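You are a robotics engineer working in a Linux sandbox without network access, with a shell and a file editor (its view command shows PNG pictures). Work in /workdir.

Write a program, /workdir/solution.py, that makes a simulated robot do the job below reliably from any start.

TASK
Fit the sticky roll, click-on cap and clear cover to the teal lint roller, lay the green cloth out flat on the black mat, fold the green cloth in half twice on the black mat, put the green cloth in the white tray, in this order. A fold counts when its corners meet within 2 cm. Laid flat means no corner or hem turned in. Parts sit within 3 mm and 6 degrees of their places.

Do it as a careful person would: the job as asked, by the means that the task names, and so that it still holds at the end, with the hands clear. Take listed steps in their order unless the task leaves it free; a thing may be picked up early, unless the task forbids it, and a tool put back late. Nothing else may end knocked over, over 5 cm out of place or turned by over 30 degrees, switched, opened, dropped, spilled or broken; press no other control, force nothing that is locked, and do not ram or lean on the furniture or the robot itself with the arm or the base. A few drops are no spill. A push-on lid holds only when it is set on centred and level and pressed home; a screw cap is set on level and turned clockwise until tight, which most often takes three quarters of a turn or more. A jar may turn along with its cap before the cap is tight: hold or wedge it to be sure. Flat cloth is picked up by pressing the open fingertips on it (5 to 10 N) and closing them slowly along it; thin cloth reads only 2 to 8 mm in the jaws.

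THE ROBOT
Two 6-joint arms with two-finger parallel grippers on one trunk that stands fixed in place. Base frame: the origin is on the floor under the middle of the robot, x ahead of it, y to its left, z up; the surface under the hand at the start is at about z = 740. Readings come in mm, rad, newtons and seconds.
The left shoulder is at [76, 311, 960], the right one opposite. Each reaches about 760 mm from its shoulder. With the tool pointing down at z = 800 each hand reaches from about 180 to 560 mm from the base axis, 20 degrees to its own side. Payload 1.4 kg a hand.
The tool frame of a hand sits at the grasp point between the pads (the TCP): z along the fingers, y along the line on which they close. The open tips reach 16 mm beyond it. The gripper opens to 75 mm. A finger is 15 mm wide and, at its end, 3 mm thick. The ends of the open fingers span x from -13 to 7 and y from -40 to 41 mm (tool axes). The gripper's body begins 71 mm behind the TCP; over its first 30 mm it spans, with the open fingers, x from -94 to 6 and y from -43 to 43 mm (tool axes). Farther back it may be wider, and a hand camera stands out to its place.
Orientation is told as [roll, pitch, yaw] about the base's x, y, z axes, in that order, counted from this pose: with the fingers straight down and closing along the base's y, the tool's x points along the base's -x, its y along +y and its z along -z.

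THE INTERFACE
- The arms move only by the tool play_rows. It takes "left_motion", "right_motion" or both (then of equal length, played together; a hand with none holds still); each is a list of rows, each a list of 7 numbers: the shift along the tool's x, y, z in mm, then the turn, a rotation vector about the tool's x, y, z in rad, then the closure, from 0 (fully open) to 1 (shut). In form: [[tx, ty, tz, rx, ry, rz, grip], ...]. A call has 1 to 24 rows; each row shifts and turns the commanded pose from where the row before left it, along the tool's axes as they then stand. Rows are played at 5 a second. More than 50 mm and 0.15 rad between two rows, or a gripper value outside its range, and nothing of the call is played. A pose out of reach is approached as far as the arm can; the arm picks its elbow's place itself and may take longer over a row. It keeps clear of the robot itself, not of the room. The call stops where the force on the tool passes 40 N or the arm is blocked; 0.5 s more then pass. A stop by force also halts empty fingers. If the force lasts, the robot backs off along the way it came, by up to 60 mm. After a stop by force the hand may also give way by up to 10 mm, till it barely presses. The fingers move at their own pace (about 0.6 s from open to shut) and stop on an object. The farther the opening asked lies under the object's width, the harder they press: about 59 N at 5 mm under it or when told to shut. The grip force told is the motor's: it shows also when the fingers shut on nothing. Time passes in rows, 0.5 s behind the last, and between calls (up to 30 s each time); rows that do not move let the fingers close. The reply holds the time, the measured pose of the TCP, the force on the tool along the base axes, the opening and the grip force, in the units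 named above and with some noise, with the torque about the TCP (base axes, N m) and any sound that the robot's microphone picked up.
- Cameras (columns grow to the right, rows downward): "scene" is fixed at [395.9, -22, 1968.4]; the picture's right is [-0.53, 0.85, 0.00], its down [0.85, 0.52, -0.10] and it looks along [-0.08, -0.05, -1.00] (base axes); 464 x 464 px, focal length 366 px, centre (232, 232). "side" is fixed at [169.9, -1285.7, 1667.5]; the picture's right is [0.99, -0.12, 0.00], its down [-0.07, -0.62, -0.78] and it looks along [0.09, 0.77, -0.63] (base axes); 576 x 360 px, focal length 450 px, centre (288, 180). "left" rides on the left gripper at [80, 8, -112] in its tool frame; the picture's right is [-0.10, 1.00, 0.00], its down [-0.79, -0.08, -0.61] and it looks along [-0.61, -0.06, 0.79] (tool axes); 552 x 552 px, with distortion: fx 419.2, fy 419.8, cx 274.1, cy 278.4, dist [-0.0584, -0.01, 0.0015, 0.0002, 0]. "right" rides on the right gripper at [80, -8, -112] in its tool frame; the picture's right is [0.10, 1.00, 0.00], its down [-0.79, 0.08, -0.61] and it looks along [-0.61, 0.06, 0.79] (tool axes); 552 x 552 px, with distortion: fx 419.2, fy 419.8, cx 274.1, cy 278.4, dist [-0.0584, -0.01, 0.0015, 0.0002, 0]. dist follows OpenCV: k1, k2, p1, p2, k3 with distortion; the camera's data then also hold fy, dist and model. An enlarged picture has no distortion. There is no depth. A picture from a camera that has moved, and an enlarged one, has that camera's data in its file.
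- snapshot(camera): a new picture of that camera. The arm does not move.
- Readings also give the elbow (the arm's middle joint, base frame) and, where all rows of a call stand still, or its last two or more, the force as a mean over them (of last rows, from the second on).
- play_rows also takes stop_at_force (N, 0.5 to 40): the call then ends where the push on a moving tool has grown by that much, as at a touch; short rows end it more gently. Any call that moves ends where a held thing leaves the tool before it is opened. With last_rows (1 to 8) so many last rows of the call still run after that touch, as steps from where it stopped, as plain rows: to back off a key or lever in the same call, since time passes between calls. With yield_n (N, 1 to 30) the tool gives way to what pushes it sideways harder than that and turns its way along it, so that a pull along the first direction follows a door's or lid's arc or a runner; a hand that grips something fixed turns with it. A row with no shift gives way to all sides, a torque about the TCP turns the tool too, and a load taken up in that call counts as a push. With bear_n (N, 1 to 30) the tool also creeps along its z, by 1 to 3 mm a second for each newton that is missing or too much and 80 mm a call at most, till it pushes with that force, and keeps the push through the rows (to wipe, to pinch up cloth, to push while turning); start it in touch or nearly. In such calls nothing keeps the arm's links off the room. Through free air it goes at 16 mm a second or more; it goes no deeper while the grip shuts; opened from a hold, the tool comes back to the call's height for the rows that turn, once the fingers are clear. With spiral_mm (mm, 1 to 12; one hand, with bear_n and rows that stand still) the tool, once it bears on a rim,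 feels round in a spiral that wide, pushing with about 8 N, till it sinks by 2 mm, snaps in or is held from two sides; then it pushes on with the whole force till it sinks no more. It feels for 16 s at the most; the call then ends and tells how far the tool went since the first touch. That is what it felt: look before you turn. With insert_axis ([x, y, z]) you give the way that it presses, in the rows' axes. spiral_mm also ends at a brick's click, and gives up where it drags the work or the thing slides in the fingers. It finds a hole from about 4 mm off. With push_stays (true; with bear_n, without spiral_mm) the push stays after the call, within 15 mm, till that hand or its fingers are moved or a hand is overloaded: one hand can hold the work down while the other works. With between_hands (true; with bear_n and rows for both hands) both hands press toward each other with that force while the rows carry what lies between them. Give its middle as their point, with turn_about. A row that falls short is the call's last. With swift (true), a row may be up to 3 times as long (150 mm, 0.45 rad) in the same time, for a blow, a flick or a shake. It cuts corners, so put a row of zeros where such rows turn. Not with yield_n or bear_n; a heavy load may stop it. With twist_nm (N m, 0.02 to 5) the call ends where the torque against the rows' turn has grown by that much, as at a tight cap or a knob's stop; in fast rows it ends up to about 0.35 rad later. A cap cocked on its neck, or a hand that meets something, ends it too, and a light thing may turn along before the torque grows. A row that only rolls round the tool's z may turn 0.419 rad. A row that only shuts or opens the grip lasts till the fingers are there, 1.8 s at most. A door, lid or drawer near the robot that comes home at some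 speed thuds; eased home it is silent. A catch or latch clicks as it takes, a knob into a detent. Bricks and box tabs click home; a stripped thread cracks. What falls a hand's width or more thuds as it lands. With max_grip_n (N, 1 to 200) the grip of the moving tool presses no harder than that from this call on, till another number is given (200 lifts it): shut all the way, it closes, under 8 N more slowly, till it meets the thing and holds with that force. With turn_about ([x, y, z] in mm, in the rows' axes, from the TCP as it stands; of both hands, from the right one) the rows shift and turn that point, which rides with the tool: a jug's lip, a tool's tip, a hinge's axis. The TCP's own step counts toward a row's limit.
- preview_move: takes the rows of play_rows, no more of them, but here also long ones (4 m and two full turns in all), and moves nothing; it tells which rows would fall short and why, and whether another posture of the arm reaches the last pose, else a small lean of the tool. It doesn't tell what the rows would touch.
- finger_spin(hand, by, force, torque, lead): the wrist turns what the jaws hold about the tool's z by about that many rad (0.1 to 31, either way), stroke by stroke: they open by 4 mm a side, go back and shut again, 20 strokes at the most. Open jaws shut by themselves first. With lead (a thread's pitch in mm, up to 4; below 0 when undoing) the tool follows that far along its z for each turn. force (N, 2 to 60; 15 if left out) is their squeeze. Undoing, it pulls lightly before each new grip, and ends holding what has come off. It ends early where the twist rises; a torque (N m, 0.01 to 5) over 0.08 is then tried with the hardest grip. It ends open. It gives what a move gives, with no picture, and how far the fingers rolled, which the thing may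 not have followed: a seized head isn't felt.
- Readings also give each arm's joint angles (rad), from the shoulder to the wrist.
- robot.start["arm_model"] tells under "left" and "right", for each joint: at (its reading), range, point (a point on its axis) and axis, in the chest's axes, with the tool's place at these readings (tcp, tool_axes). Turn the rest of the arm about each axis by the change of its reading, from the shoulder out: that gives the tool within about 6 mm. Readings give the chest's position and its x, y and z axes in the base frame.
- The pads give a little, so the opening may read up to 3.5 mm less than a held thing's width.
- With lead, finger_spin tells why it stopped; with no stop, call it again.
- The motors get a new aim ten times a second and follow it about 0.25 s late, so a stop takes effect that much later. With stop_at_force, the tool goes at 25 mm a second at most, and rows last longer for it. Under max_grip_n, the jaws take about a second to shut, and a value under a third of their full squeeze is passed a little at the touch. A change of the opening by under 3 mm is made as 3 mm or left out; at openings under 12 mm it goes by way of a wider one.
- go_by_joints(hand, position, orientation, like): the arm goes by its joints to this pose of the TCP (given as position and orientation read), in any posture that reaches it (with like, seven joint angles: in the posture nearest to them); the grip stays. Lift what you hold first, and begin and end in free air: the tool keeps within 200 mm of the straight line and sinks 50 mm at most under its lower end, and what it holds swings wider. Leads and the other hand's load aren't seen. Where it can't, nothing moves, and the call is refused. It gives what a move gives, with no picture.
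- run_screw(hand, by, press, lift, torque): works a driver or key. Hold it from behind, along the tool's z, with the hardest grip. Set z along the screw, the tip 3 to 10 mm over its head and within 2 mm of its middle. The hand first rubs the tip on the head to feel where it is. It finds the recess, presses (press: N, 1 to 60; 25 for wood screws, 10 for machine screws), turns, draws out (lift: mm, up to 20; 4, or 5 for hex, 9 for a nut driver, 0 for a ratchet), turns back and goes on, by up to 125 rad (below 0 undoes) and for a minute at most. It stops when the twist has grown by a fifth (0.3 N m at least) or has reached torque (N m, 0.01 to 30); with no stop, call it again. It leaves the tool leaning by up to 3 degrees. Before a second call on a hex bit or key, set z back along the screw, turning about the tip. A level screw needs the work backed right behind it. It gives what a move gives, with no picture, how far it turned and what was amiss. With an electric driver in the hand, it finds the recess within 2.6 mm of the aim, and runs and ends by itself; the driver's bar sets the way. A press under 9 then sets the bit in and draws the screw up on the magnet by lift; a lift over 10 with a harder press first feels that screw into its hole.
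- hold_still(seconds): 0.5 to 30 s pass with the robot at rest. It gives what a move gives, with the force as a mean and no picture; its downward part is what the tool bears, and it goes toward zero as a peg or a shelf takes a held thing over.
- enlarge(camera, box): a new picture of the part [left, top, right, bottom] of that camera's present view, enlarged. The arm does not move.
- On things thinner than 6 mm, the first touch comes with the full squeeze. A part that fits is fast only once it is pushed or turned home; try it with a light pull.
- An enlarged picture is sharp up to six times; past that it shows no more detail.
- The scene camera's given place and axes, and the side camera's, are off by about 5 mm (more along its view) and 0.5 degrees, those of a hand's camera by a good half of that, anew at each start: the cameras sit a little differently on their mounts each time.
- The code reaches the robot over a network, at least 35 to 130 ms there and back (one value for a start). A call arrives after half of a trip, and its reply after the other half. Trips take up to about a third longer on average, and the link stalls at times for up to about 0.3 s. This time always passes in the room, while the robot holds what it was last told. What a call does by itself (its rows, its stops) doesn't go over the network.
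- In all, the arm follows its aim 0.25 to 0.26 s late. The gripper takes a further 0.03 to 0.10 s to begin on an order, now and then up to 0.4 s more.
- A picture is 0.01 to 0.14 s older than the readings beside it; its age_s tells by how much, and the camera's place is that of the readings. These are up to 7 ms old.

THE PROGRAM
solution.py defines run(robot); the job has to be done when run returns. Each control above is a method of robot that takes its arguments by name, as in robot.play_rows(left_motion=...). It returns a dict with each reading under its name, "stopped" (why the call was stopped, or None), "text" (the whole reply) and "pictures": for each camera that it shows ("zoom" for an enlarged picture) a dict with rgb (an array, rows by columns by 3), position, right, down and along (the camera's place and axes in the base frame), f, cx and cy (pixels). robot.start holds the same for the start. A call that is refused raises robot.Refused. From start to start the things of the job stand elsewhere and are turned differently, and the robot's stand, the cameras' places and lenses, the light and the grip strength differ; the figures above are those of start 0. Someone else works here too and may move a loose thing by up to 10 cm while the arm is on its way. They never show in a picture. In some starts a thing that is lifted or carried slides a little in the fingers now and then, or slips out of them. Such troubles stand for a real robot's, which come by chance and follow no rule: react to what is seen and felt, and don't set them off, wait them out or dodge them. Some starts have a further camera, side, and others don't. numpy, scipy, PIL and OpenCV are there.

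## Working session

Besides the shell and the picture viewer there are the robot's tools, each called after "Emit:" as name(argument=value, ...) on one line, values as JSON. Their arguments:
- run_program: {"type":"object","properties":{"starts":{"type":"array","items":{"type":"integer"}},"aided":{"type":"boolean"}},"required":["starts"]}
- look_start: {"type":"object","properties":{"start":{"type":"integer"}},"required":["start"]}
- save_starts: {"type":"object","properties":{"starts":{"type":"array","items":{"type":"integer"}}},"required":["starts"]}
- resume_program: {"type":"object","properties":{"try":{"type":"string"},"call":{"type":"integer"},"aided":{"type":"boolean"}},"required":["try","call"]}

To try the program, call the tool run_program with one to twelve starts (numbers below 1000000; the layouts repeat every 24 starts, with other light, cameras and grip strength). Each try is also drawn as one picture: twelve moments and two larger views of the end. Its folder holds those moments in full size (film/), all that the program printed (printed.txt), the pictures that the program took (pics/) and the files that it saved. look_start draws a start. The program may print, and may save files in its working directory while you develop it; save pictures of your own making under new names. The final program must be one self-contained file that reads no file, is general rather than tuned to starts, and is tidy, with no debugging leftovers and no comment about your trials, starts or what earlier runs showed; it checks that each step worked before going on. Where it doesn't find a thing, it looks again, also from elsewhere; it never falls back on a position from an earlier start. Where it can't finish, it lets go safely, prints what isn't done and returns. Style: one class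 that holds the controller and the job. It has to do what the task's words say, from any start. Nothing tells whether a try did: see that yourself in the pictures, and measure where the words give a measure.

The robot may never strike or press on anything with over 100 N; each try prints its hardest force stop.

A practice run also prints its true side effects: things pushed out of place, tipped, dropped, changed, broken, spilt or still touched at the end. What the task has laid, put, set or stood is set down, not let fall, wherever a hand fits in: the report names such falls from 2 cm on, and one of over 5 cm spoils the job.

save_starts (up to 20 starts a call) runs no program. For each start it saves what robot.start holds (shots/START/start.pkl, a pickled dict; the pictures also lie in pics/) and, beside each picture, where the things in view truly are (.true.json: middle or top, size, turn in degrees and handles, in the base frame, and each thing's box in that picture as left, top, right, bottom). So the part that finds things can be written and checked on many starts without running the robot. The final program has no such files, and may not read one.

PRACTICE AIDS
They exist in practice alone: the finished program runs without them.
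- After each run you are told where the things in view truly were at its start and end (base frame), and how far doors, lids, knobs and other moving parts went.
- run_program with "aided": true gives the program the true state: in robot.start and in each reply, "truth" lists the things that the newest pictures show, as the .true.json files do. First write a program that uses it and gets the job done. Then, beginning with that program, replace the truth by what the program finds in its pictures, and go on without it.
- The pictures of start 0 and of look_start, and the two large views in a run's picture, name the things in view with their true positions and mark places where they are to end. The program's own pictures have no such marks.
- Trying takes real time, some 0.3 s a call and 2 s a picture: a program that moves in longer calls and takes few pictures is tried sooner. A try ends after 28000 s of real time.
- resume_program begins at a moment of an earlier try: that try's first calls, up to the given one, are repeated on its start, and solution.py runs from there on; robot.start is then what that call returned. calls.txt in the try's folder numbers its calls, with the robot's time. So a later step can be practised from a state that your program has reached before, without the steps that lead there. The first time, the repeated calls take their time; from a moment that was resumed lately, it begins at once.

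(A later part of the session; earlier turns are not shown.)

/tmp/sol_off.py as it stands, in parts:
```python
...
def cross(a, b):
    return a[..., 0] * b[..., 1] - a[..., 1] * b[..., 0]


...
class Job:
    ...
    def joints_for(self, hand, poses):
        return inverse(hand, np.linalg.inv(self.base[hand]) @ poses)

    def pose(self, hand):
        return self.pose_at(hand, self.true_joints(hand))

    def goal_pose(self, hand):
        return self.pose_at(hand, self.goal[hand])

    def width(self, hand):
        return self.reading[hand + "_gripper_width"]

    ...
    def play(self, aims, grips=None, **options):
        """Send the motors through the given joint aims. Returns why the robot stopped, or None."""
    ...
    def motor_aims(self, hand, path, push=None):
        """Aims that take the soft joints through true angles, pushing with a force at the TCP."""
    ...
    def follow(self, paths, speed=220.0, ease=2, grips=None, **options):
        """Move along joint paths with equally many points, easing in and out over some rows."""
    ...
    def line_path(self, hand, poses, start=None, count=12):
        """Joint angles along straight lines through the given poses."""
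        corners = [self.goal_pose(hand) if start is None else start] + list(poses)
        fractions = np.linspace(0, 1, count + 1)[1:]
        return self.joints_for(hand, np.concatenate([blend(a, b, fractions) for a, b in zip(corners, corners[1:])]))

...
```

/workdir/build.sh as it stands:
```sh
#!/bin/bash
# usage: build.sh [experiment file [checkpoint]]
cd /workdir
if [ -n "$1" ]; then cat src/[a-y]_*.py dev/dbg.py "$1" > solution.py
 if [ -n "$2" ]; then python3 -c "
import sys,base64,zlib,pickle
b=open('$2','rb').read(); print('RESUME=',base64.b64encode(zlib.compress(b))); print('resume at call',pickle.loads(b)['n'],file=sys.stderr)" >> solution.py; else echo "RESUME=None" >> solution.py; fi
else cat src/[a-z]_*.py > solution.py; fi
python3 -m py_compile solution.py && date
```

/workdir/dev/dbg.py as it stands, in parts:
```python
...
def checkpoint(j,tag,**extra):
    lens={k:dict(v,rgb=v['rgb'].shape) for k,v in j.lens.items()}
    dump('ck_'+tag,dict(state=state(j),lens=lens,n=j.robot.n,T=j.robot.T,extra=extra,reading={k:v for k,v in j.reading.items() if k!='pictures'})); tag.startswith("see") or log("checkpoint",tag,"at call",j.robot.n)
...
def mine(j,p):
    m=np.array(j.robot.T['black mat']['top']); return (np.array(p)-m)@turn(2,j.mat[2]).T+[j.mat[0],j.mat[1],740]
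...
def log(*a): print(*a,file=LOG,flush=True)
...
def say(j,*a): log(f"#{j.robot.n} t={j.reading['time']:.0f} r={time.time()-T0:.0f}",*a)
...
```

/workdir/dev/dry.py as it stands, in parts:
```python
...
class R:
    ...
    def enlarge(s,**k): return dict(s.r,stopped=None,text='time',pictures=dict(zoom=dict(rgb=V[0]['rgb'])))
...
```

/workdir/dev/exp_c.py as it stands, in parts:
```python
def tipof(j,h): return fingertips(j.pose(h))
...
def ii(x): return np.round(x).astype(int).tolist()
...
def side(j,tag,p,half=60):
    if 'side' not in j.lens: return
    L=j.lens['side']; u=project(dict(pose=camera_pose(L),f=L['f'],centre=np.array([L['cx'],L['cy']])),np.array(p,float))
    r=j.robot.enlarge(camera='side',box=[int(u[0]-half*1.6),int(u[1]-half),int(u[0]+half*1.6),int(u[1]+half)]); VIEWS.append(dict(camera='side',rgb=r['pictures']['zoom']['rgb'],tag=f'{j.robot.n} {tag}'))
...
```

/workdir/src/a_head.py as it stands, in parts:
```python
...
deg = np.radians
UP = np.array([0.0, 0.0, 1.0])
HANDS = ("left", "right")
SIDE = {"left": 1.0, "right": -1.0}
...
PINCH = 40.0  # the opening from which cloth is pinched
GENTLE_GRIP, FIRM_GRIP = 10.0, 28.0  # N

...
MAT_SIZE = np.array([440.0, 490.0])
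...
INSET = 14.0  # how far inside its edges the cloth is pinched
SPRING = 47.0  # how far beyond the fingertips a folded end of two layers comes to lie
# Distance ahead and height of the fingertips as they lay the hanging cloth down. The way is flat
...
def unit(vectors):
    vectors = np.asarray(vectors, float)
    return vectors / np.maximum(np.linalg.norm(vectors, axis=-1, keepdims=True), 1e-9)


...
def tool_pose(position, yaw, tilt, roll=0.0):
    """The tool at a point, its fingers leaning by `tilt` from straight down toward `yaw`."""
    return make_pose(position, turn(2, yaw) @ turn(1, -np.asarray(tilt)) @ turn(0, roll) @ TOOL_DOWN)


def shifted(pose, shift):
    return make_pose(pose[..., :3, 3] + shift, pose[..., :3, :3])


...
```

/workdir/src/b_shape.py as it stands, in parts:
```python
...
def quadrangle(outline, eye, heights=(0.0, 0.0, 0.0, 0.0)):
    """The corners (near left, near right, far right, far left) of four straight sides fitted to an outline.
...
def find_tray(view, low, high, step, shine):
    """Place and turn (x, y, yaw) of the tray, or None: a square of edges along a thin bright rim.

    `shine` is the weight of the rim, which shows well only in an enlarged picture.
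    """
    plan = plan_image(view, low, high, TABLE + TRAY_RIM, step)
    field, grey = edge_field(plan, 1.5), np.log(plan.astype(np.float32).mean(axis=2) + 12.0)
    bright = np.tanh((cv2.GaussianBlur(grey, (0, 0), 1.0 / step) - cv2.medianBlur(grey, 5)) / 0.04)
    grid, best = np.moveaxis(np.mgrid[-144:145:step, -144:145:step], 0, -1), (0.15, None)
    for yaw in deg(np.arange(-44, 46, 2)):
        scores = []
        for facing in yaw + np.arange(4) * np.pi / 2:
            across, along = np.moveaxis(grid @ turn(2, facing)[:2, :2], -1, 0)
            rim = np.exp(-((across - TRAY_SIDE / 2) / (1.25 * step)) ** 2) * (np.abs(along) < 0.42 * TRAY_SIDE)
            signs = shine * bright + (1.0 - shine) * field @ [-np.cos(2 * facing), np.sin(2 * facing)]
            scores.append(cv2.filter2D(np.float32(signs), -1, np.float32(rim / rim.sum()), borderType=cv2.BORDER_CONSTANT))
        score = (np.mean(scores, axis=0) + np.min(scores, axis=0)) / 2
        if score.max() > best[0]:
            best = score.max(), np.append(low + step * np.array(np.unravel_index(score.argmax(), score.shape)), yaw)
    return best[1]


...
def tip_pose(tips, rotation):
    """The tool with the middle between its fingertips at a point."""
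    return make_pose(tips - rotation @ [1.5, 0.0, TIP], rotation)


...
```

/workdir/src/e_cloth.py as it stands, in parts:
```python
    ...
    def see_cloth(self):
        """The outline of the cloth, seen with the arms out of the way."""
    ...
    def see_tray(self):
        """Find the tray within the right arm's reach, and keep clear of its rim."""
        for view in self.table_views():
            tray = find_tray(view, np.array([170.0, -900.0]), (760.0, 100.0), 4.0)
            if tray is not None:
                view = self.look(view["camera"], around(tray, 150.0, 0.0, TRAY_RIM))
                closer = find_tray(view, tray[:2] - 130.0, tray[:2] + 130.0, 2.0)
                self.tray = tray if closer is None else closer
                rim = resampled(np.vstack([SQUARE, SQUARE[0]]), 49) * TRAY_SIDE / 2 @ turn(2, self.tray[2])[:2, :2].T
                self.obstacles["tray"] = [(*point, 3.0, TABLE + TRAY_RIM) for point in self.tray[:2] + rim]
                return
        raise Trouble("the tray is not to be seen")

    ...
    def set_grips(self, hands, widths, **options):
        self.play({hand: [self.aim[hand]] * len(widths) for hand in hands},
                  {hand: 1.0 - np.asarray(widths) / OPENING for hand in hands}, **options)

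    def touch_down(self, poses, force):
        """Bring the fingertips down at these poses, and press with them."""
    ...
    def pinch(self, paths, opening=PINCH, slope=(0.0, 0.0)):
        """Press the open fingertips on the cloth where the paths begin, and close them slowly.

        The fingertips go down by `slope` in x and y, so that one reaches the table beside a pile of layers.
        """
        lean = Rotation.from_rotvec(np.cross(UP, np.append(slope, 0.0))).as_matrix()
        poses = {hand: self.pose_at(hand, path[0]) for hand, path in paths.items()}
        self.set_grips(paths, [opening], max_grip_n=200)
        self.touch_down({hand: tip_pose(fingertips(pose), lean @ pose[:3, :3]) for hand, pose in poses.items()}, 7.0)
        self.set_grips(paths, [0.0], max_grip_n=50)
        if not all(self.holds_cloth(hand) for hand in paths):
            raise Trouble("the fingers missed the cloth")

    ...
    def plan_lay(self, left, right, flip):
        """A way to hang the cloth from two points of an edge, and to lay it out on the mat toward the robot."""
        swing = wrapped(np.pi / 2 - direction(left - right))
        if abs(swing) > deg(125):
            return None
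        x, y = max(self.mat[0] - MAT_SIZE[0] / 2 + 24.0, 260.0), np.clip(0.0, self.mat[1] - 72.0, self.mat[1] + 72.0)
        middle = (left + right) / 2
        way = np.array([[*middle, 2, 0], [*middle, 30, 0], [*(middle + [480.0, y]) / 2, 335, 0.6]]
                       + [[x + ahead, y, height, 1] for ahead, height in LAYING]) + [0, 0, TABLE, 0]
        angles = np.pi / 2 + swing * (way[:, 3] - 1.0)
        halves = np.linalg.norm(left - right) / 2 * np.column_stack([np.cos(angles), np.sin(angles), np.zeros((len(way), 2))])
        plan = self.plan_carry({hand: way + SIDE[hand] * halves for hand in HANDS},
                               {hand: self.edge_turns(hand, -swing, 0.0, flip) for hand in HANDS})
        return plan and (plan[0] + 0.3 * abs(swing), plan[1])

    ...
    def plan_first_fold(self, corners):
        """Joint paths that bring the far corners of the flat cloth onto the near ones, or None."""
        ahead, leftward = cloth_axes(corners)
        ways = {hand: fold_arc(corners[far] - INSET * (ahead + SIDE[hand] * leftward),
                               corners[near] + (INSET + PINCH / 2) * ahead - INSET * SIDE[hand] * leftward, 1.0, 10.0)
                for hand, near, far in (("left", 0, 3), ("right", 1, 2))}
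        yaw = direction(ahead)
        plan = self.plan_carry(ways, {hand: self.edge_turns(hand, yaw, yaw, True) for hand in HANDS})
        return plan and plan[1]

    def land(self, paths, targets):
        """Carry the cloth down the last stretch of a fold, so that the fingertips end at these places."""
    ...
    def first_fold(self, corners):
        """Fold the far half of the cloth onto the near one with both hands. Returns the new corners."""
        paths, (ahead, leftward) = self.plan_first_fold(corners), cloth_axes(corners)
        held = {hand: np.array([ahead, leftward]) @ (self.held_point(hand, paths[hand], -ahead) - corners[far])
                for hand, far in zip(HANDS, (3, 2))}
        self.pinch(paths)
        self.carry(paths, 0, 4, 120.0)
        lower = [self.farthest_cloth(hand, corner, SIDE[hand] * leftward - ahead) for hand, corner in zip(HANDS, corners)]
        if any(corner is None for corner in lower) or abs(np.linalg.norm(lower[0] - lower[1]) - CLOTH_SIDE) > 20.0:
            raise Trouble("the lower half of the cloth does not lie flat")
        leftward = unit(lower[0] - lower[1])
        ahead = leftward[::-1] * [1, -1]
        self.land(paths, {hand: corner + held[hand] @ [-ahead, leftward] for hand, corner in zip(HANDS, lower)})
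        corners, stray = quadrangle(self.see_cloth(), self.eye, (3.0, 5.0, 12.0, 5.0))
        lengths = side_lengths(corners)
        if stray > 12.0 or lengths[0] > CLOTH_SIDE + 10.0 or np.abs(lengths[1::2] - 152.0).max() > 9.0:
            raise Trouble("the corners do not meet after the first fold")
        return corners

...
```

```bash
cd /workdir && python3 - <<'E'
s=open('src/b_shape.py').read()
s=s.replace("0, -1), (0.15, None)","0, -1), (0.45 - 0.35 * shine, None)")
open('src/b_shape.py','w').write(s)
s=open('src/e_cloth.py').read()
s=s.replace("(760.0, 100.0), 4.0)","(760.0, 100.0), 4.0, 0.0)").replace("tray[:2] + 130.0, 2.0)","tray[:2] + 130.0, 2.0, 0.7)")
s=s.replace("for hand, pose in poses.items()}, 7.0)","for hand, pose in poses.items()}, PINCH_FORCE)")
s=s.replace("max(self.mat[0] - MAT_SIZE[0] / 2 + 24.0, 260.0)","max(self.mat[0] - MAT_SIZE[0] / 2 + 34.0, 275.0)")
open('src/e_cloth.py','w').write(s)
s=open('src/a_head.py').read()
s=s.replace("GENTLE_GRIP,","PINCH_FORCE = 11.5  # N, as asked of the motors; their friction takes a part\nGENTLE_GRIP,",1)
open('src/a_head.py','w').write(s)
E
cat > dev/e3.py <<'E'
def TC(j): return mine(j,j.robot.T['green cloth']['own_corners'])
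def rel(j,tag):
    j.robot.enlarge(camera='scene',box=[0,0,464,464]); log(f'   #{j.robot.n}',tag,(TC(j)-[0,0,740]).round().astype(int).tolist(),'top',j.robot.T['green cloth']['top_z']-740)
def pat(j,pts,force,opening,slide=None,tilt=8):
    poses={h:tip_pose(np.append(p,742),tool_pose(np.zeros(3),-SIDE[h]*deg(75),deg(tilt))[:3,:3]) for h,p in pts.items()}
    j.set_grips(pts,[opening],max_grip_n=200); j.touch_down(poses,force); rel(j,f'pressed {[ii(tipof(j,h)) for h in pts]}')
    if slide is not None:
        j.play({h:j.motor_aims(h,j.line_path(h,[shifted(j.goal_pose(h),np.append(slide,0))],count=5),-force*UP) for h in pts}); rel(j,f'slid {[ii(tipof(j,h)) for h in pts]}')
    j.follow({h:j.line_path(h,[shifted(j.goal_pose(h),45*UP)]) for h in pts},100.); rel(j,'lifted')
def near2(j):
    c=TC(j); o=np.argsort(c[:,0]); return c
@guarded
def run(j):
    c,_=quadrangle(j.see_cloth(),j.eye); rel(j,'start'); log(c)
    pat(j,{'left':c[0]+[12,-12],'right':c[1]+[12,12]},10,12)
    c,_=quadrangle(j.see_cloth(),j.eye)
    try: c=j.first_fold(c)
    except Trouble as t: log(t); c,_=quadrangle(j.see_cloth(),j.eye,(3,5,12,5))
    side(j,'f1',[*c[0],745],25); side(j,'f1',[*c[1],745],25); checkpoint(j,'f1x',c=c)
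    pat(j,{'left':c[0]+[18,-12],'right':c[1]+[18,12]},10,12); side(j,'pat',[*c[0],745],25); side(j,'pat',[*c[1],745],25)
    pat(j,{'left':c[0]+[55,-20],'right':c[1]+[55,20]},3,12,slide=[-20,0])
    pat(j,{'left':c[0]+[55,-20],'right':c[1]+[55,20]},8,12,slide=[20,0])
    j.see_cloth()
E
cat dev/tr_asm.py dev/tr_cl.py dev/e3.py > dev/exp_c.py; ./build.sh dev/exp_c.py runs/028_start1/ck_see248.pkl
```

```text
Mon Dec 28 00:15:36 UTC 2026resume at call 248
```

Emit:
resume_program(try="028_start1", call=248, aided=true)

```text
start 1: the program ran to its end; ended at 531 s after 68 calls; force stops 0; side effects: none; picture: runs/030_start1/film.png
truly, at the start (base frame, mm): teal lint roller middle [517.0, 256.0, 832.0], turned -90.0 degrees; sticky roll middle [554.0, 386.0, 790.0], turned -176.0 degrees; clear cover middle [763.0, 245.0, 800.0], turned -118.0 degrees; click-on cap middle [592.0, 293.0, 746.0], turned 97.0 degrees; green cloth middle [345.0, 325.0, 762.0], its own corners [[265.0, 375.0, 749.0], [332.0, 283.0, 741.0], [306.0, 234.0, 775.0], [436.0, 426.0, 742.0]], 23% lying open; black mat top [475.0, -55.0, 740.0], turned -90.0 degrees; cloth tray top [385.0, -435.0, 744.0], turned -90.0 degrees
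truly, at the end (base frame, mm): teal lint roller middle [393.0, 582.0, 832.0], turned -44.0 degrees; clear cover middle [394.0, 583.0, 874.0], turned -67.0 degrees; green cloth middle [335.0, -2.0, 745.0], its own corners [[254.0, -159.0, 749.0], [264.0, -155.0, 750.0], [268.0, 151.0, 747.0], [255.0, 157.0, 744.0]], 52% lying open; black mat top [475.0, -55.0, 740.0], turned -90.0 degrees; cloth tray top [385.0, -435.0, 744.0], turned -90.0 degrees; white tray middle [385.0, -435.0, 752.0], turned -90.0 degrees
```

```bash
cd /workdir && cut -c1-250 runs/030_start1/log.txt; python3 dev/cl_view.py '030*' 3
```

```text
#250 t=443 r=2 SEE A=99.0 sides [314, 316, 317, 312] stray 3.9 [[259, -157, 754], [571, -162, 742], [571, 157, 745], [259, 153, 745]] open 1.0 top 756
   #251 start [[259, -157, 14], [571, -162, 2], [571, 157, 5], [259, 153, 5]] top 16.0
[[ 261.5  155.6]
 [ 256.7 -158.2]
 [ 573.2 -161.5]
 [ 573.7  155.3]]
   #257 pressed [[273, 145, 740], [268, -147, 741]] [[255, -155, 1], [571, -162, 2], [571, 157, 5], [259, 154, 1]] top 12.0
   #259 lifted [[256, -156, 9], [571, -162, 2], [571, 157, 5], [258, 154, 5]] top 13.0
#262 t=462 r=26 SEE A=99.1 sides [314, 317, 317, 312] stray 3.5 [[256, -156, 749], [571, -162, 742], [571, 157, 745], [258, 154, 745]] open 1.0 top 753
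#269 t=476 r=43  pinch ['first_fold'] [('l', 2.5, [557, 142, 737], [-90, 4]), ('r', 2.5, [551, -145, 739], [89, 16])] [[265, -162, 749], [551, -158, 745], [555, 153, 755], [262, 155, 745]] open 0.95 top 755
#270 t=480 r=56   carry 4 [(2.5, [335, 138, 796]), (2.2, [331, -144, 796])] [[263, -161, 749], [331, -157, 802], [335, 149, 810], [263, 155, 745]] open 0.53 top 810
#271 t=480 r=57   farthest left [261.6 153.7]
#272 t=480 r=58   farthest right [ 261.  -157.2]
#273 t=483 r=64   carry 5 [(2.5, [297, 135, 752]), (2.2, [297, -143, 750])] [[261, -161, 749], [297, -155, 756], [298, 147, 767], [263, 155, 745]] open 0.52 top 767
#277 t=488 r=74  released [[261, -160, 749], [271, -157, 753], [276, 149, 748], [264, 156, 745]] open 0.51 top 759
#277 t=488 r=74  targets {'left': [296, 139], 'right': [295, -143]}
#281 t=494 r=82 SEE A=49.9 sides [314, 158, 320, 157] stray 2.5 [[261, -160, 749], [271, -157, 753], [276, 149, 748], [264, 156, 745]] open 0.51 top 759
#281 t=494 r=82 FOLD1 [313, 159, 319, 158]
checkpoint f1 at call 281
checkpoint f1x at call 283
   #289 pressed [[281, 145, 741], [276, -146, 743]] [[260, -160, 1], [270, -156, 3], [278, 150, 2], [265, 157, 2]] top 20.0
   #291 lifted [[260, -160, 9], [270, -157, 10], [277, 150, 7], [264, 156, 5]] top 20.0
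   #299 pressed [[317, 136, 743], [313, -138, 744]] [[260, -160, 9], [270, -157, 12], [277, 150, 9], [264, 156, 5]] top 20.0
   #301 slid [[304, 134, 744], [303, -135, 745]] [[251, -155, 9], [261, -153, 12], [264, 147, 9], [251, 154, 5]] top 19.0
   #303 lifted [[251, -155, 9], [260, -153, 10], [264, 147, 7], [251, 154, 5]] top 20.0
   #309 pressed [[318, 137, 742], [313, -138, 743]] [[251, -155, 9], [260, -153, 11], [264, 147, 8], [251, 154, 5]] top 20.0
   #311 slid [[319, 138, 742], [315, -138, 743]] [[251, -155, 9], [260, -153, 10], [264, 147, 8], [251, 154, 5]] top 20.0
   #313 lifted [[254, -159, 9], [264, -156, 10], [268, 150, 7], [255, 157, 4]] top 20.0
#316 t=531 r=143 SEE A=49.8 sides [315, 158, 318, 158] stray 3.2 [[254, -159, 749], [264, -156, 750], [268, 150, 747], [255, 157, 744]] open 0.52 top 760
```

View /workdir/dev/t.png

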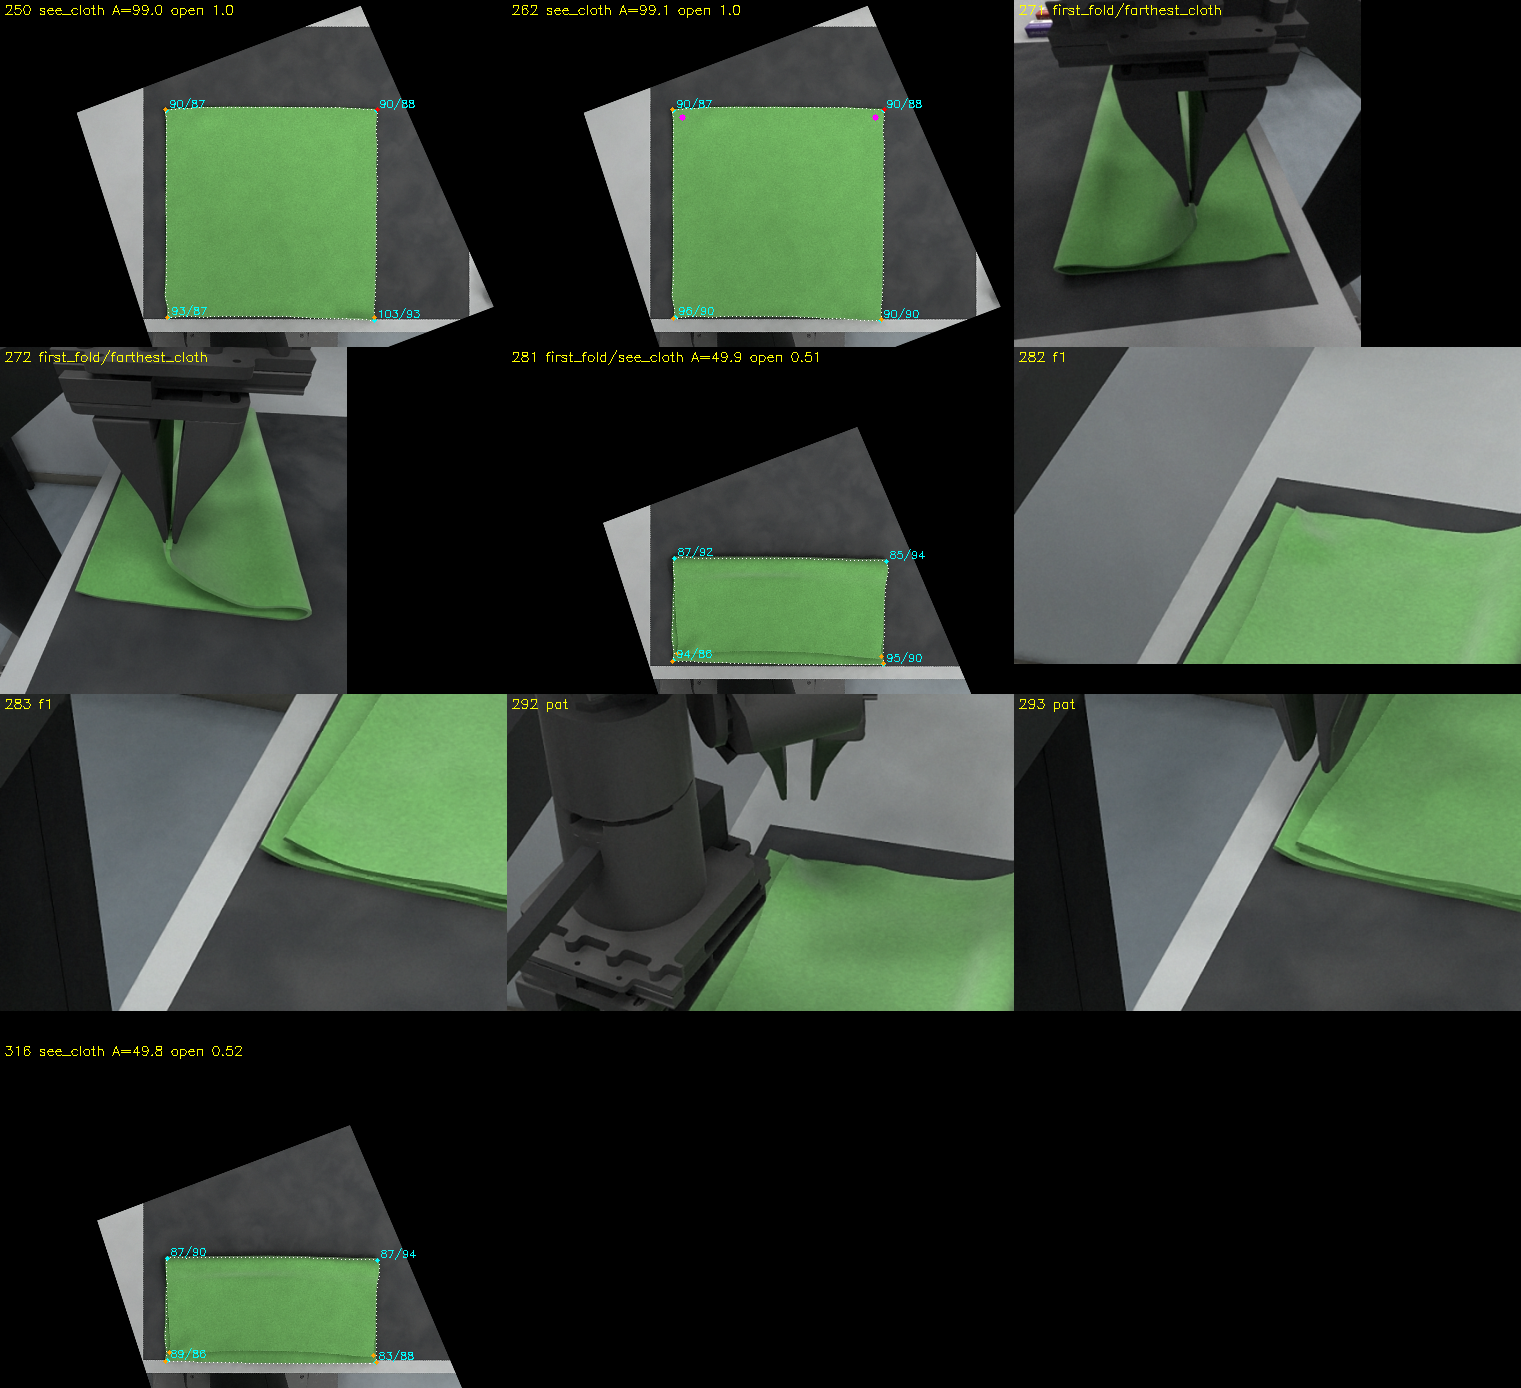

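```bash
cd /workdir && python3 - <<'E'
s=open('src/e_cloth.py').read()
s=s.replace("""        self.land(paths, {hand: corner + held[hand] @ [-ahead, leftward] for hand, corner in zip(HANDS, lower)})
""","""        self.land(paths, {hand: corner + (held[hand] + CREASE * [1, SIDE[hand]]) @ [-ahead, leftward]
                          for hand, corner in zip(HANDS, lower)})
""")
s=s.replace("corners[near] + (INSET + PINCH / 2) * ahead","corners[near] + (INSET + PINCH / 2 - CREASE[0]) * ahead")
open('src/e_cloth.py','w').write(s)
s=open('src/a_head.py').read()
s=s.replace("SPRING =","CREASE = np.array([10.0, 3.0])  # what a pinch takes up for good, across and along the edge\nSPRING =",1)
open('src/a_head.py','w').write(s)
E
cat > dev/e4.py <<'E'
def TC(j): return mine(j,j.robot.T['green cloth']['own_corners'])
def trial(j,h,p,inward,slope,force,opening=40,tilt=8):
    lean=Rotation.from_rotvec(np.cross(UP,np.append(-inward*slope,0))).as_matrix(); pose=tip_pose(np.append(p,742),lean@tool_pose(np.zeros(3),0.,deg(tilt))[:3,:3])
    c0=TC(j)[:,:2]; j.set_grips([h],[opening],max_grip_n=200); j.touch_down({h:pose},force); t0=tipof(j,h); s0=j.pose(h)[2,1]*np.sign(j.pose(h)[:2,1]@inward); f=j.force(h)[2]
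    j.set_grips([h],[0.],max_grip_n=50); w=j.width(h); t1=tipof(j,h); c1=TC(j)[:,:2]; top=j.robot.T['green cloth']['top_z']
    j.follow({h:j.line_path(h,[shifted(pose,14*UP)])},80.); w2=j.width(h)
    j.set_grips([h],[opening]); j.follow({h:j.line_path(h,[shifted(pose,45*UP)])},120.)
    return f"w {w} {w2} top {top:.0f} F {f:.0f} z {t0[2]:.1f} off {(t0[:2]-p)@inward:.1f} hand {(t1-t0)[:2]@inward:.0f} drag {((c1-c0)@inward).round().astype(int).tolist()} dz {s0*opening:.1f}"
@guarded
def run(j):
    c,_=quadrangle(j.see_cloth(),j.eye)
    try: c=j.first_fold(c)
    except Trouble as t: log(t)
    k=0
    for (opening,inset),dz,force in itertools.product(((40,14),(52,13)),(1.,3.,5.),(11.5,17)):
        if k%3==0: c,_=quadrangle(j.see_cloth(),j.eye,(3,5,12,5)); j.obstacles.pop('cloth',None)
        for sd in (1,-1):
            a,b=(c[0],c[3]) if sd>0 else (c[1],c[2]); inward=unit(b-a)[::-1]*[1,-1]*sd
            p=a+(b-a)*(.3,.5,.7)[k%3]+inward*inset
            say(j,sd,opening,dz,force,k%3,trial(j,'right',p,inward,dz/opening,force,opening))
        k+=1
    j.see_cloth()
E
cat dev/tr_asm.py dev/tr_cl.py dev/e4.py > dev/exp_c.py; ./build.sh dev/exp_c.py runs/028_start1/ck_see248.pkl
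```

```text
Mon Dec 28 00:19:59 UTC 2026resume at call 248
```

Emit:
resume_program(try="028_start1", call=248, aided=true)

```text
start 1: the program ran to its end; ended at 823 s after 255 calls; force stops 0; side effects: none; picture: runs/031_start1/film.png
truly, at the start (base frame, mm): teal lint roller middle [517.0, 256.0, 832.0], turned -90.0 degrees; sticky roll middle [554.0, 386.0, 790.0], turned -176.0 degrees; clear cover middle [763.0, 245.0, 800.0], turned -118.0 degrees; click-on cap middle [592.0, 293.0, 746.0], turned 97.0 degrees; green cloth middle [345.0, 325.0, 762.0], its own corners [[265.0, 375.0, 749.0], [332.0, 283.0, 741.0], [306.0, 234.0, 775.0], [436.0, 426.0, 742.0]], 23% lying open; black mat top [475.0, -55.0, 740.0], turned -90.0 degrees; cloth tray top [385.0, -435.0, 744.0], turned -90.0 degrees
truly, at the end (base frame, mm): teal lint roller middle [393.0, 582.0, 832.0], turned -44.0 degrees; clear cover middle [394.0, 583.0, 874.0], turned -67.0 degrees; green cloth middle [321.0, -62.0, 745.0], its own corners [[261.0, -223.0, 744.0], [256.0, -223.0, 748.0], [240.0, 93.0, 748.0], [238.0, 92.0, 742.0]], 50% lying open; black mat top [475.0, -55.0, 740.0], turned -90.0 degrees; cloth tray top [385.0, -435.0, 744.0], turned -90.0 degrees; white tray middle [385.0, -435.0, 752.0], turned -90.0 degrees
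```

```bash
cd /workdir && cut -c1-200 runs/031_start1/log.txt
```

```text
#250 t=443 r=2 SEE A=99.0 sides [314, 316, 317, 312] stray 3.9 [[259, -157, 754], [571, -162, 742], [571, 157, 745], [259, 153, 745]] open 1.0 top 756
#257 t=457 r=17  pinch ['first_fold'] [('l', 3.4, [548, 143, 737], [-90, 5]), ('r', 3.1, [547, -146, 739], [89, 17])] [[266, -161, 753], [547, -157, 742], [546, 156, 742], [263, 156, 745]] open 0.96 t
#258 t=462 r=26   carry 4 [(3.1, [324, 138, 796]), (3.1, [322, -144, 798])] [[266, -160, 753], [322, -156, 799], [326, 153, 798], [266, 156, 745]] open 0.52 top 814
#259 t=462 r=27   farthest left [264.7 155. ]
#260 t=462 r=28   farthest right [ 262.3 -153.8]
#261 t=464 r=33   carry 5 [(3.1, [288, 141, 749]), (3.1, [287, -143, 750])] [[265, -159, 754], [287, -155, 752], [289, 155, 752], [264, 156, 745]] open 0.47 top 772
#264 t=472 r=49  released [[262, -159, 750], [260, -155, 763], [259, 157, 758], [264, 156, 744]] open 0.5 top 763
#264 t=472 r=49  targets {'left': [289, 144], 'right': [286, -143]}
#268 t=479 r=55 SEE A=48.8 sides [316, 152, 320, 154] stray 4.0 [[262, -159, 750], [260, -155, 763], [259, 157, 758], [264, 156, 744]] open 0.5 top 763
#268 t=479 r=55 FOLD1 [315, 154, 319, 156]
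checkpoint f1 at call 268
#270 t=479 r=56 SEE A=48.8 sides [316, 152, 320, 154] stray 3.7 [[262, -159, 750], [260, -155, 763], [259, 157, 758], [264, 156, 744]] open 0.5 top 763
#280 t=496 r=77 1 40 1.0 11.5 0 w 3.1 3.1 top 770 F 13 z 739.4 off -0.9 hand 13 drag [-3, -4, 10, 9] dz 1.3
#289 t=509 r=100 -1 40 1.0 11.5 0 w 4.2 2.8 top 762 F 15 z 742.1 off -2.2 hand 7 drag [-1, -15, -21, -8] dz 0.8
#298 t=522 r=124 1 40 1.0 17 1 w 3.6 3.4 top 764 F 17 z 738.1 off 5.7 hand 11 drag [-2, -4, -4, -4] dz 1.8
#307 t=535 r=148 -1 40 1.0 17 1 w 4.5 3.1 top 765 F 20 z 741.9 off -2.1 hand 12 drag [-14, -11, -9, -10] dz 0.8
#316 t=548 r=171 1 40 3.0 11.5 2 w 2.5 2.2 top 764 F 13 z 741.4 off 23.1 hand -6 drag [-3, -8, -9, -1] dz 2.8
#325 t=561 r=192 -1 40 3.0 11.5 2 w 9.8 4.5 top 768 F 13 z 740.9 off -0.8 hand 9 drag [-7, -4, -2, -1] dz 3.0
#328 t=565 r=196 SEE A=48.5 sides [317, 154, 315, 153] stray 3.4 [[266, -172, 742], [253, -171, 747], [259, 145, 746], [260, 143, 742]] open 0.49 top 764
#338 t=582 r=221 1 40 3.0 17 0 w 3.9 3.6 top 773 F 17 z 738.1 off 2.7 hand 13 drag [-4, -5, 26, 10] dz 3.2
#347 t=594 r=240 -1 40 3.0 17 0 w 7.3 3.1 top 768 F 18 z 741.1 off -1.7 hand 7 drag [-10, -14, -20, -17] dz 2.9
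#356 t=607 r=264 1 40 5.0 11.5 1 w 7.6 6.7 top 764 F 14 z 739.2 off 8.9 hand 4 drag [-7, -9, -9, -11] dz 5.0
#365 t=620 r=285 -1 40 5.0 11.5 1 w 4.2 4.2 top 764 F 14 z 742.0 off -0.7 hand 5 drag [-11, -10, -11, -11] dz 4.8
  #372 play_rows t=630.4: stopped in row 4 (right hand): the held thing left the tool; the commanded pose is now the measured one
#375 t=634 r=309 1 40 5.0 17 2 w 0.0 0.0 top 762 F 19 z 743.1 off 18.0 hand -10 drag [-1, 0, -2, 0] dz 4.2
#384 t=646 r=330 -1 40 5.0 17 2 w 10.1 9.8 top 769 F 19 z 741.5 off -1.4 hand 1 drag [-11, -11, -9, -10] dz 4.7
#387 t=650 r=335 SEE A=48.8 sides [317, 154, 315, 155] stray 3.7 [[273, -193, 742], [257, -195, 747], [241, 121, 747], [243, 122, 743]] open 0.5 top 761
#397 t=668 r=358 1 52 1.0 11.5 0 w 7.3 7.0 top 763 F 14 z 740.0 off 1.7 hand 12 drag [-5, -6, 11, 7] dz 1.2
#406 t=680 r=378 -1 52 1.0 11.5 0 w 2.2 2.2 top 771 F 16 z 742.1 off -1.5 hand 15 drag [-4, 39, -12, -9] dz 1.1
#415 t=694 r=398 1 52 1.0 17 1 w 7.0 7.0 top 762 F 17 z 739.3 off 0.1 hand 20 drag [0, -1, 0, -1] dz 1.3
#424 t=706 r=417 -1 52 1.0 17 1 w 3.9 3.9 top 768 F 19 z 741.4 off -1.5 hand 17 drag [-1, 4, -5, -4] dz 1.5
#433 t=719 r=437 1 52 3.0 11.5 2 w 2.5 2.5 top 762 F 11 z 738.4 off -0.4 hand 13 drag [-6, -7, -6, -7] dz 3.2
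#442 t=732 r=458 -1 52 3.0 11.5 2 w 9.2 4.8 top 768 F 14 z 740.9 off 1.0 hand 14 drag [-3, -4, -4, -4] dz 3.0
#445 t=736 r=463 SEE A=48.2 sides [321, 152, 310, 154] stray 8.0 [[270, -210, 743], [261, -215, 750], [236, 100, 749], [237, 105, 742]] open 0.5 top 762
  #450 play_rows t=746.6: right hand out of reach, approached as far as the arm can: row 1 (row 1: the arm would meet the robot's body; short by 14.0 mm and 0.035 rad)
#455 t=753 r=490 1 52 3.0 17 0 w 6.2 6.2 top 764 F 2 z 741.0 off 0.2 hand 5 drag [-14, -16, -8, -6] dz 3.1
#464 t=766 r=512 -1 52 3.0 17 0 w 6.2 3.1 top 762 F 18 z 741.2 off -1.3 hand 7 drag [-18, -16, -21, -20] dz 3.2
#473 t=780 r=536 1 52 5.0 11.5 1 w 4.8 4.8 top 764 F 12 z 739.7 off -0.8 hand 8 drag [-14, -15, -14, -17] dz 5.2
#482 t=793 r=561 -1 52 5.0 11.5 1 w 3.4 3.1 top 785 F 14 z 742.1 off -1.7 hand 12 drag [7, 8, -11, -11] dz 4.7
#491 t=806 r=585 1 52 5.0 17 2 w 3.4 3.4 top 766 F 18 z 739.0 off 1.7 hand 9 drag [-16, -18, -19, -15] dz 4.7
#500 t=819 r=609 -1 52 5.0 17 2 w 5.9 5.6 top 767 F 20 z 741.4 off -2.0 hand 10 drag [-13, -12, -9, -9] dz 4.7
#503 t=823 r=615 SEE A=48.3 sides [318, 154, 312, 153] stray 3.6 [[261, -224, 744], [256, -223, 748], [240, 93, 748], [238, 92, 742]] open 0.5 top 761
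```

```bash
cd /workdir && cat > dev/e4.py <<'E'
def TC(j): return mine(j,j.robot.T['green cloth']['own_corners'])
def trial(j,h,p,inward,slope,force,opening=40,mode='',tilt=8):
    def at(s,q=p): return tip_pose(np.append(q,742),Rotation.from_rotvec(np.cross(UP,np.append(-inward*s,0))).as_matrix()@tool_pose(np.zeros(3),0.,deg(tilt))[:3,:3])
    pose=at(slope)
    c0=TC(j)[:,:2]; mine_=np.argsort(c0@inward)[:2]; j.set_grips([h],[opening],max_grip_n=200); j.touch_down({h:pose},force); t0=tipof(j,h)
    if mode=='slow': j.set_grips([h],np.linspace(opening,14,int((opening-14)/3.2)+1)[1:])
    if mode=='roll':
        ws=np.linspace(opening,14,7)[1:]; path=j.joints_for(h,np.array([at(min(.35,slope*opening/w)) for w in ws]))
        j.play({h:j.motor_aims(h,path,-force*UP)},{h:1-ws/75})
    j.set_grips([h],[0.],max_grip_n=50); w=j.width(h); t1=tipof(j,h); c1=TC(j)[:,:2]
    j.follow({h:j.line_path(h,[shifted(pose,np.append(25*inward,60))])},100.); w2=j.width(h); z=TC(j)[mine_,2]-740
    j.follow({h:j.line_path(h,[shifted(pose,np.append(12*inward,6))])},100.)
    j.set_grips([h],[opening]); j.follow({h:j.line_path(h,[shifted(pose,45*UP)])},120.)
    return f"w {w} {w2} z {ii(z)} hand {(t1-t0)[:2]@inward:.0f} drag {ii(((c1-c0)@inward)[np.argsort(c0@inward)])}"
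@guarded
def run(j):
    c,_=quadrangle(j.see_cloth(),j.eye)
    try: c=j.first_fold(c)
    except Trouble as t: log(t)
    V=[(75,24,3,''),(56,40,0,''),(44,14,3.5,'slow'),(44,14,3.5,'roll'),(60,22,3,''),(75,50,0,''),(44,8,10,'')]
    for k in range(14):
        opening,inset,dz,mode=V[k%7]
        c,_=quadrangle(j.see_cloth(),j.eye,(3,5,12,5)); j.obstacles.pop('cloth',None)
        for sd in (1,-1):
            a,b=(c[0],c[3]) if sd>0 else (c[1],c[2]); inward=unit(b-a)[::-1]*[1,-1]*sd
            p=a+(b-a)*(.35,.48,.6)[k%3]+inward*inset
            say(j,sd,V[k%7],k%3,trial(j,'right',p,inward,dz/opening,11.5,opening,mode))
    j.see_cloth()
E
cat dev/tr_asm.py dev/tr_cl.py dev/e4.py > dev/exp_c.py; ./build.sh dev/exp_c.py runs/028_start1/ck_see248.pkl
```

```text
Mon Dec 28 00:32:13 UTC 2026resume at call 248
```

Emit:
resume_program(try="028_start1", call=248, aided=true)

```text
start 1: the program ran to its end; ended at 1042 s after 368 calls; force stops 0; side effects: none; picture: runs/032_start1/film.png
truly, at the start (base frame, mm): teal lint roller middle [517.0, 256.0, 832.0], turned -90.0 degrees; sticky roll middle [554.0, 386.0, 790.0], turned -176.0 degrees; clear cover middle [763.0, 245.0, 800.0], turned -118.0 degrees; click-on cap middle [592.0, 293.0, 746.0], turned 97.0 degrees; green cloth middle [345.0, 325.0, 762.0], its own corners [[265.0, 375.0, 749.0], [332.0, 283.0, 741.0], [306.0, 234.0, 775.0], [436.0, 426.0, 742.0]], 23% lying open; black mat top [475.0, -55.0, 740.0], turned -90.0 degrees; cloth tray top [385.0, -435.0, 744.0], turned -90.0 degrees
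truly, at the end (base frame, mm): teal lint roller middle [393.0, 582.0, 832.0], turned -44.0 degrees; clear cover middle [394.0, 583.0, 874.0], turned -67.0 degrees; green cloth middle [328.0, -6.0, 745.0], its own corners [[249.0, -164.0, 743.0], [250.0, -148.0, 745.0], [275.0, 161.0, 752.0], [261.0, 150.0, 743.0]], 51% lying open; black mat top [475.0, -55.0, 740.0], turned -90.0 degrees; cloth tray top [385.0, -435.0, 744.0], turned -90.0 degrees; white tray middle [385.0, -435.0, 752.0], turned -90.0 degrees
```

```bash
cd /workdir && cut -c1-170 runs/032_start1/log.txt | tail -n +9
```

```text
#268 t=474 r=59 SEE A=48.7 sides [314, 152, 322, 155] stray 4.0 [[260, -155, 752], [260, -155, 760], [266, 156, 757], [269, 159, 744]] open 0.49 top 762
#268 t=474 r=59 FOLD1 [312, 154, 320, 157]
checkpoint f1 at call 268
#270 t=474 r=60 SEE A=48.7 sides [314, 152, 322, 155] stray 4.0 [[260, -155, 752], [260, -155, 760], [266, 156, 757], [269, 159, 744]] open 0.49 top 762
#281 t=495 r=94 1 (75, 24, 3, '') 0 w 8.7 6.7 z [60, 65] hand 18 drag [9, 2, -14, -13]
#291 t=511 r=130 -1 (75, 24, 3, '') 0 w 7.0 6.7 z [63, 73] hand 18 drag [-14, -14, -1, -5]
#294 t=515 r=136 SEE A=48.6 sides [311, 154, 318, 155] stray 6.8 [[255, -150, 744], [255, -151, 751], [261, 160, 744], [263, 163, 742]] open 0.51 top 764
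#305 t=536 r=173 1 (56, 40, 0, '') 1 w 8.4 6.4 z [18, 49] hand 2 drag [3, -2, -18, -18]
#315 t=551 r=207 -1 (56, 40, 0, '') 1 w 7.3 6.2 z [71, 67] hand 15 drag [-1, -1, -2, -2]
#318 t=555 r=212 SEE A=48.6 sides [313, 155, 313, 155] stray 6.0 [[262, -147, 742], [256, -149, 749], [262, 164, 744], [266, 167, 742]] open 0.51 top 764
#330 t=576 r=253 1 (44, 14, 3.5, 'slow') 2 w 5.3 5.3 z [2, 53] hand -17 drag [2, -8, -20, -21]
#341 t=593 r=283 -1 (44, 14, 3.5, 'slow') 2 w 5.3 2.8 z [50, 33] hand 10 drag [-3, -2, 0, 0]
#344 t=597 r=288 SEE A=49.0 sides [318, 156, 313, 155] stray 6.3 [[265, -138, 742], [257, -140, 750], [273, 176, 745], [277, 179, 742]] open 0.5 top 765
#356 t=618 r=326 1 (44, 14, 3.5, 'roll') 0 w 3.1 3.1 z [5, 59] hand -1 drag [22, 6, -10, -18]
  #362 play_rows t=627.6: stopped in row 6 (right hand): the held thing left the tool; the commanded pose is now the measured one
#368 t=636 r=355 -1 (44, 14, 3.5, 'roll') 0 w 3.1 3.1 z [62, 73] hand 8 drag [3, 4, 2, -3]
#371 t=640 r=360 SEE A=47.6 sides [298, 156, 319, 154] stray 9.4 [[269, -142, 753], [252, -136, 751], [276, 170, 742], [256, 147, 745]] open 0.49 top 767
#382 t=661 r=397 1 (60, 22, 3, '') 1 w 6.2 5.6 z [69, 48] hand 13 drag [6, -10, -2, 2]
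#392 t=676 r=423 -1 (60, 22, 3, '') 1 w 5.9 4.8 z [80, 93] hand 12 drag [-6, -2, -9, -13]
#395 t=680 r=428 SEE A=49.4 sides [324, 153, 315, 158] stray 11.8 [[267, -162, 746], [253, -151, 748], [271, 164, 743], [255, 153, 742]] open 0.52 top 764
#406 t=700 r=462 1 (75, 50, 0, '') 2 w 6.4 6.4 z [63, 46] hand -1 drag [7, 7, -28, -27]
#416 t=716 r=492 -1 (75, 50, 0, '') 2 w 5.9 5.3 z [42, 52] hand 19 drag [-2, -4, -3, -1]
#419 t=720 r=497 SEE A=45.1 sides [292, 158, 286, 153] stray 14.6 [[271, -152, 743], [255, -143, 744], [268, 144, 768], [282, 160, 742]] open 0.47 top 784
  #427 play_rows t=735.6: right hand out of reach, approached as far as the arm can: row 6 (row 6: joint 4 at its end (1 is at the shoulder); short by 10.0 mm and 0.0 rad
#431 t=740 r=535 1 (44, 8, 10, '') 0 w 5.0 4.5 z [2, 36] hand -1 drag [11, 9, -19, -12]
#441 t=755 r=554 -1 (44, 8, 10, '') 0 w 0.0 0.0 z [6, 8] hand -22 drag [0, 0, 0, 0]
#444 t=759 r=559 SEE A=44.9 sides [274, 159, 305, 157] stray 17.9 [[264, -140, 746], [248, -124, 748], [277, 155, 747], [269, 114, 742]] open 0.46 top 777
#455 t=779 r=594 1 (75, 24, 3, '') 1 w 10.4 7.8 z [63, 37] hand 18 drag [5, -7, -9, -9]
#465 t=795 r=625 -1 (75, 24, 3, '') 1 w 5.6 4.5 z [67, 84] hand 14 drag [-16, -12, -4, -6]
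#468 t=799 r=630 SEE A=46.7 sides [304, 157, 297, 154] stray 12.7 [[269, -145, 745], [252, -129, 748], [286, 174, 752], [273, 118, 742]] open 0.49 top 773
#479 t=820 r=665 1 (56, 40, 0, '') 2 w 7.0 6.7 z [47, 36] hand 7 drag [6, 0, -8, -6]
#489 t=835 r=699 -1 (56, 40, 0, '') 2 w 5.6 5.3 z [45, 57] hand 5 drag [-7, -11, 0, -8]
#492 t=839 r=705 SEE A=44.6 sides [292, 158, 273, 154] stray 21.8 [[271, -149, 746], [255, -135, 748], [290, 161, 747], [277, 142, 742]] open 0.47 top 776
#504 t=862 r=753 1 (44, 14, 3.5, 'slow') 0 w 7.3 7.0 z [61, 59] hand 11 drag [18, 1, -2, -1]
#515 t=878 r=791 -1 (44, 14, 3.5, 'slow') 0 w 4.5 4.2 z [74, 86] hand 11 drag [23, 6, 2, -1]
#518 t=882 r=796 SEE A=46.4 sides [273, 157, 318, 160] stray 21.6 [[273, -150, 753], [255, -144, 749], [283, 155, 747], [275, 148, 742]] open 0.48 top 771
#530 t=903 r=839 1 (44, 14, 3.5, 'roll') 1 w 9.5 5.9 z [60, 48] hand 6 drag [-6, -9, -9, -6]
#541 t=919 r=869 -1 (44, 14, 3.5, 'roll') 1 w 4.2 3.9 z [89, 95] hand 8 drag [13, 3, -13, -14]
#544 t=923 r=873 SEE A=49.6 sides [323, 154, 316, 159] stray 12.0 [[260, -158, 752], [252, -148, 745], [280, 164, 747], [265, 151, 742]] open 0.51 top 770
#555 t=943 r=905 1 (60, 22, 3, '') 2 w 6.2 6.2 z [57, 37] hand -12 drag [-10, -18, -19, -18]
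#565 t=959 r=933 -1 (60, 22, 3, '') 2 w 3.9 3.9 z [64, 90] hand 14 drag [-10, -11, -10, -10]
#568 t=963 r=939 SEE A=49.5 sides [329, 155, 313, 156] stray 15.3 [[266, -153, 750], [253, -139, 743], [284, 175, 745], [269, 159, 742]] open 0.51 top 767
#579 t=983 r=975 1 (75, 50, 0, '') 0 w 6.2 5.9 z [56, 28] hand 1 drag [22, 15, -28, -27]
#589 t=999 r=1007 -1 (75, 50, 0, '') 0 w 7.3 6.7 z [81, 105] hand 18 drag [27, 16, -7, 0]
#592 t=1003 r=1011 SEE A=49.1 sides [316, 156, 315, 157] stray 11.0 [[258, -148, 742], [239, -131, 742], [281, 174, 753], [267, 162, 743]] open 0.51 top 762
#603 t=1022 r=1037 1 (44, 8, 10, '') 1 w 0.0 0.0 z [12, 3] hand -9 drag [11, 8, 0, 0]
#613 t=1038 r=1061 -1 (44, 8, 10, '') 1 w 1.4 1.1 z [3, 64] hand -6 drag [-21, -24, -19, -22]
#616 t=1042 r=1066 SEE A=49.7 sides [326, 153, 314, 160] stray 14.5 [[249, -164, 743], [250, -148, 745], [275, 160, 752], [261, 149, 743]] open 0.51 top 762
```

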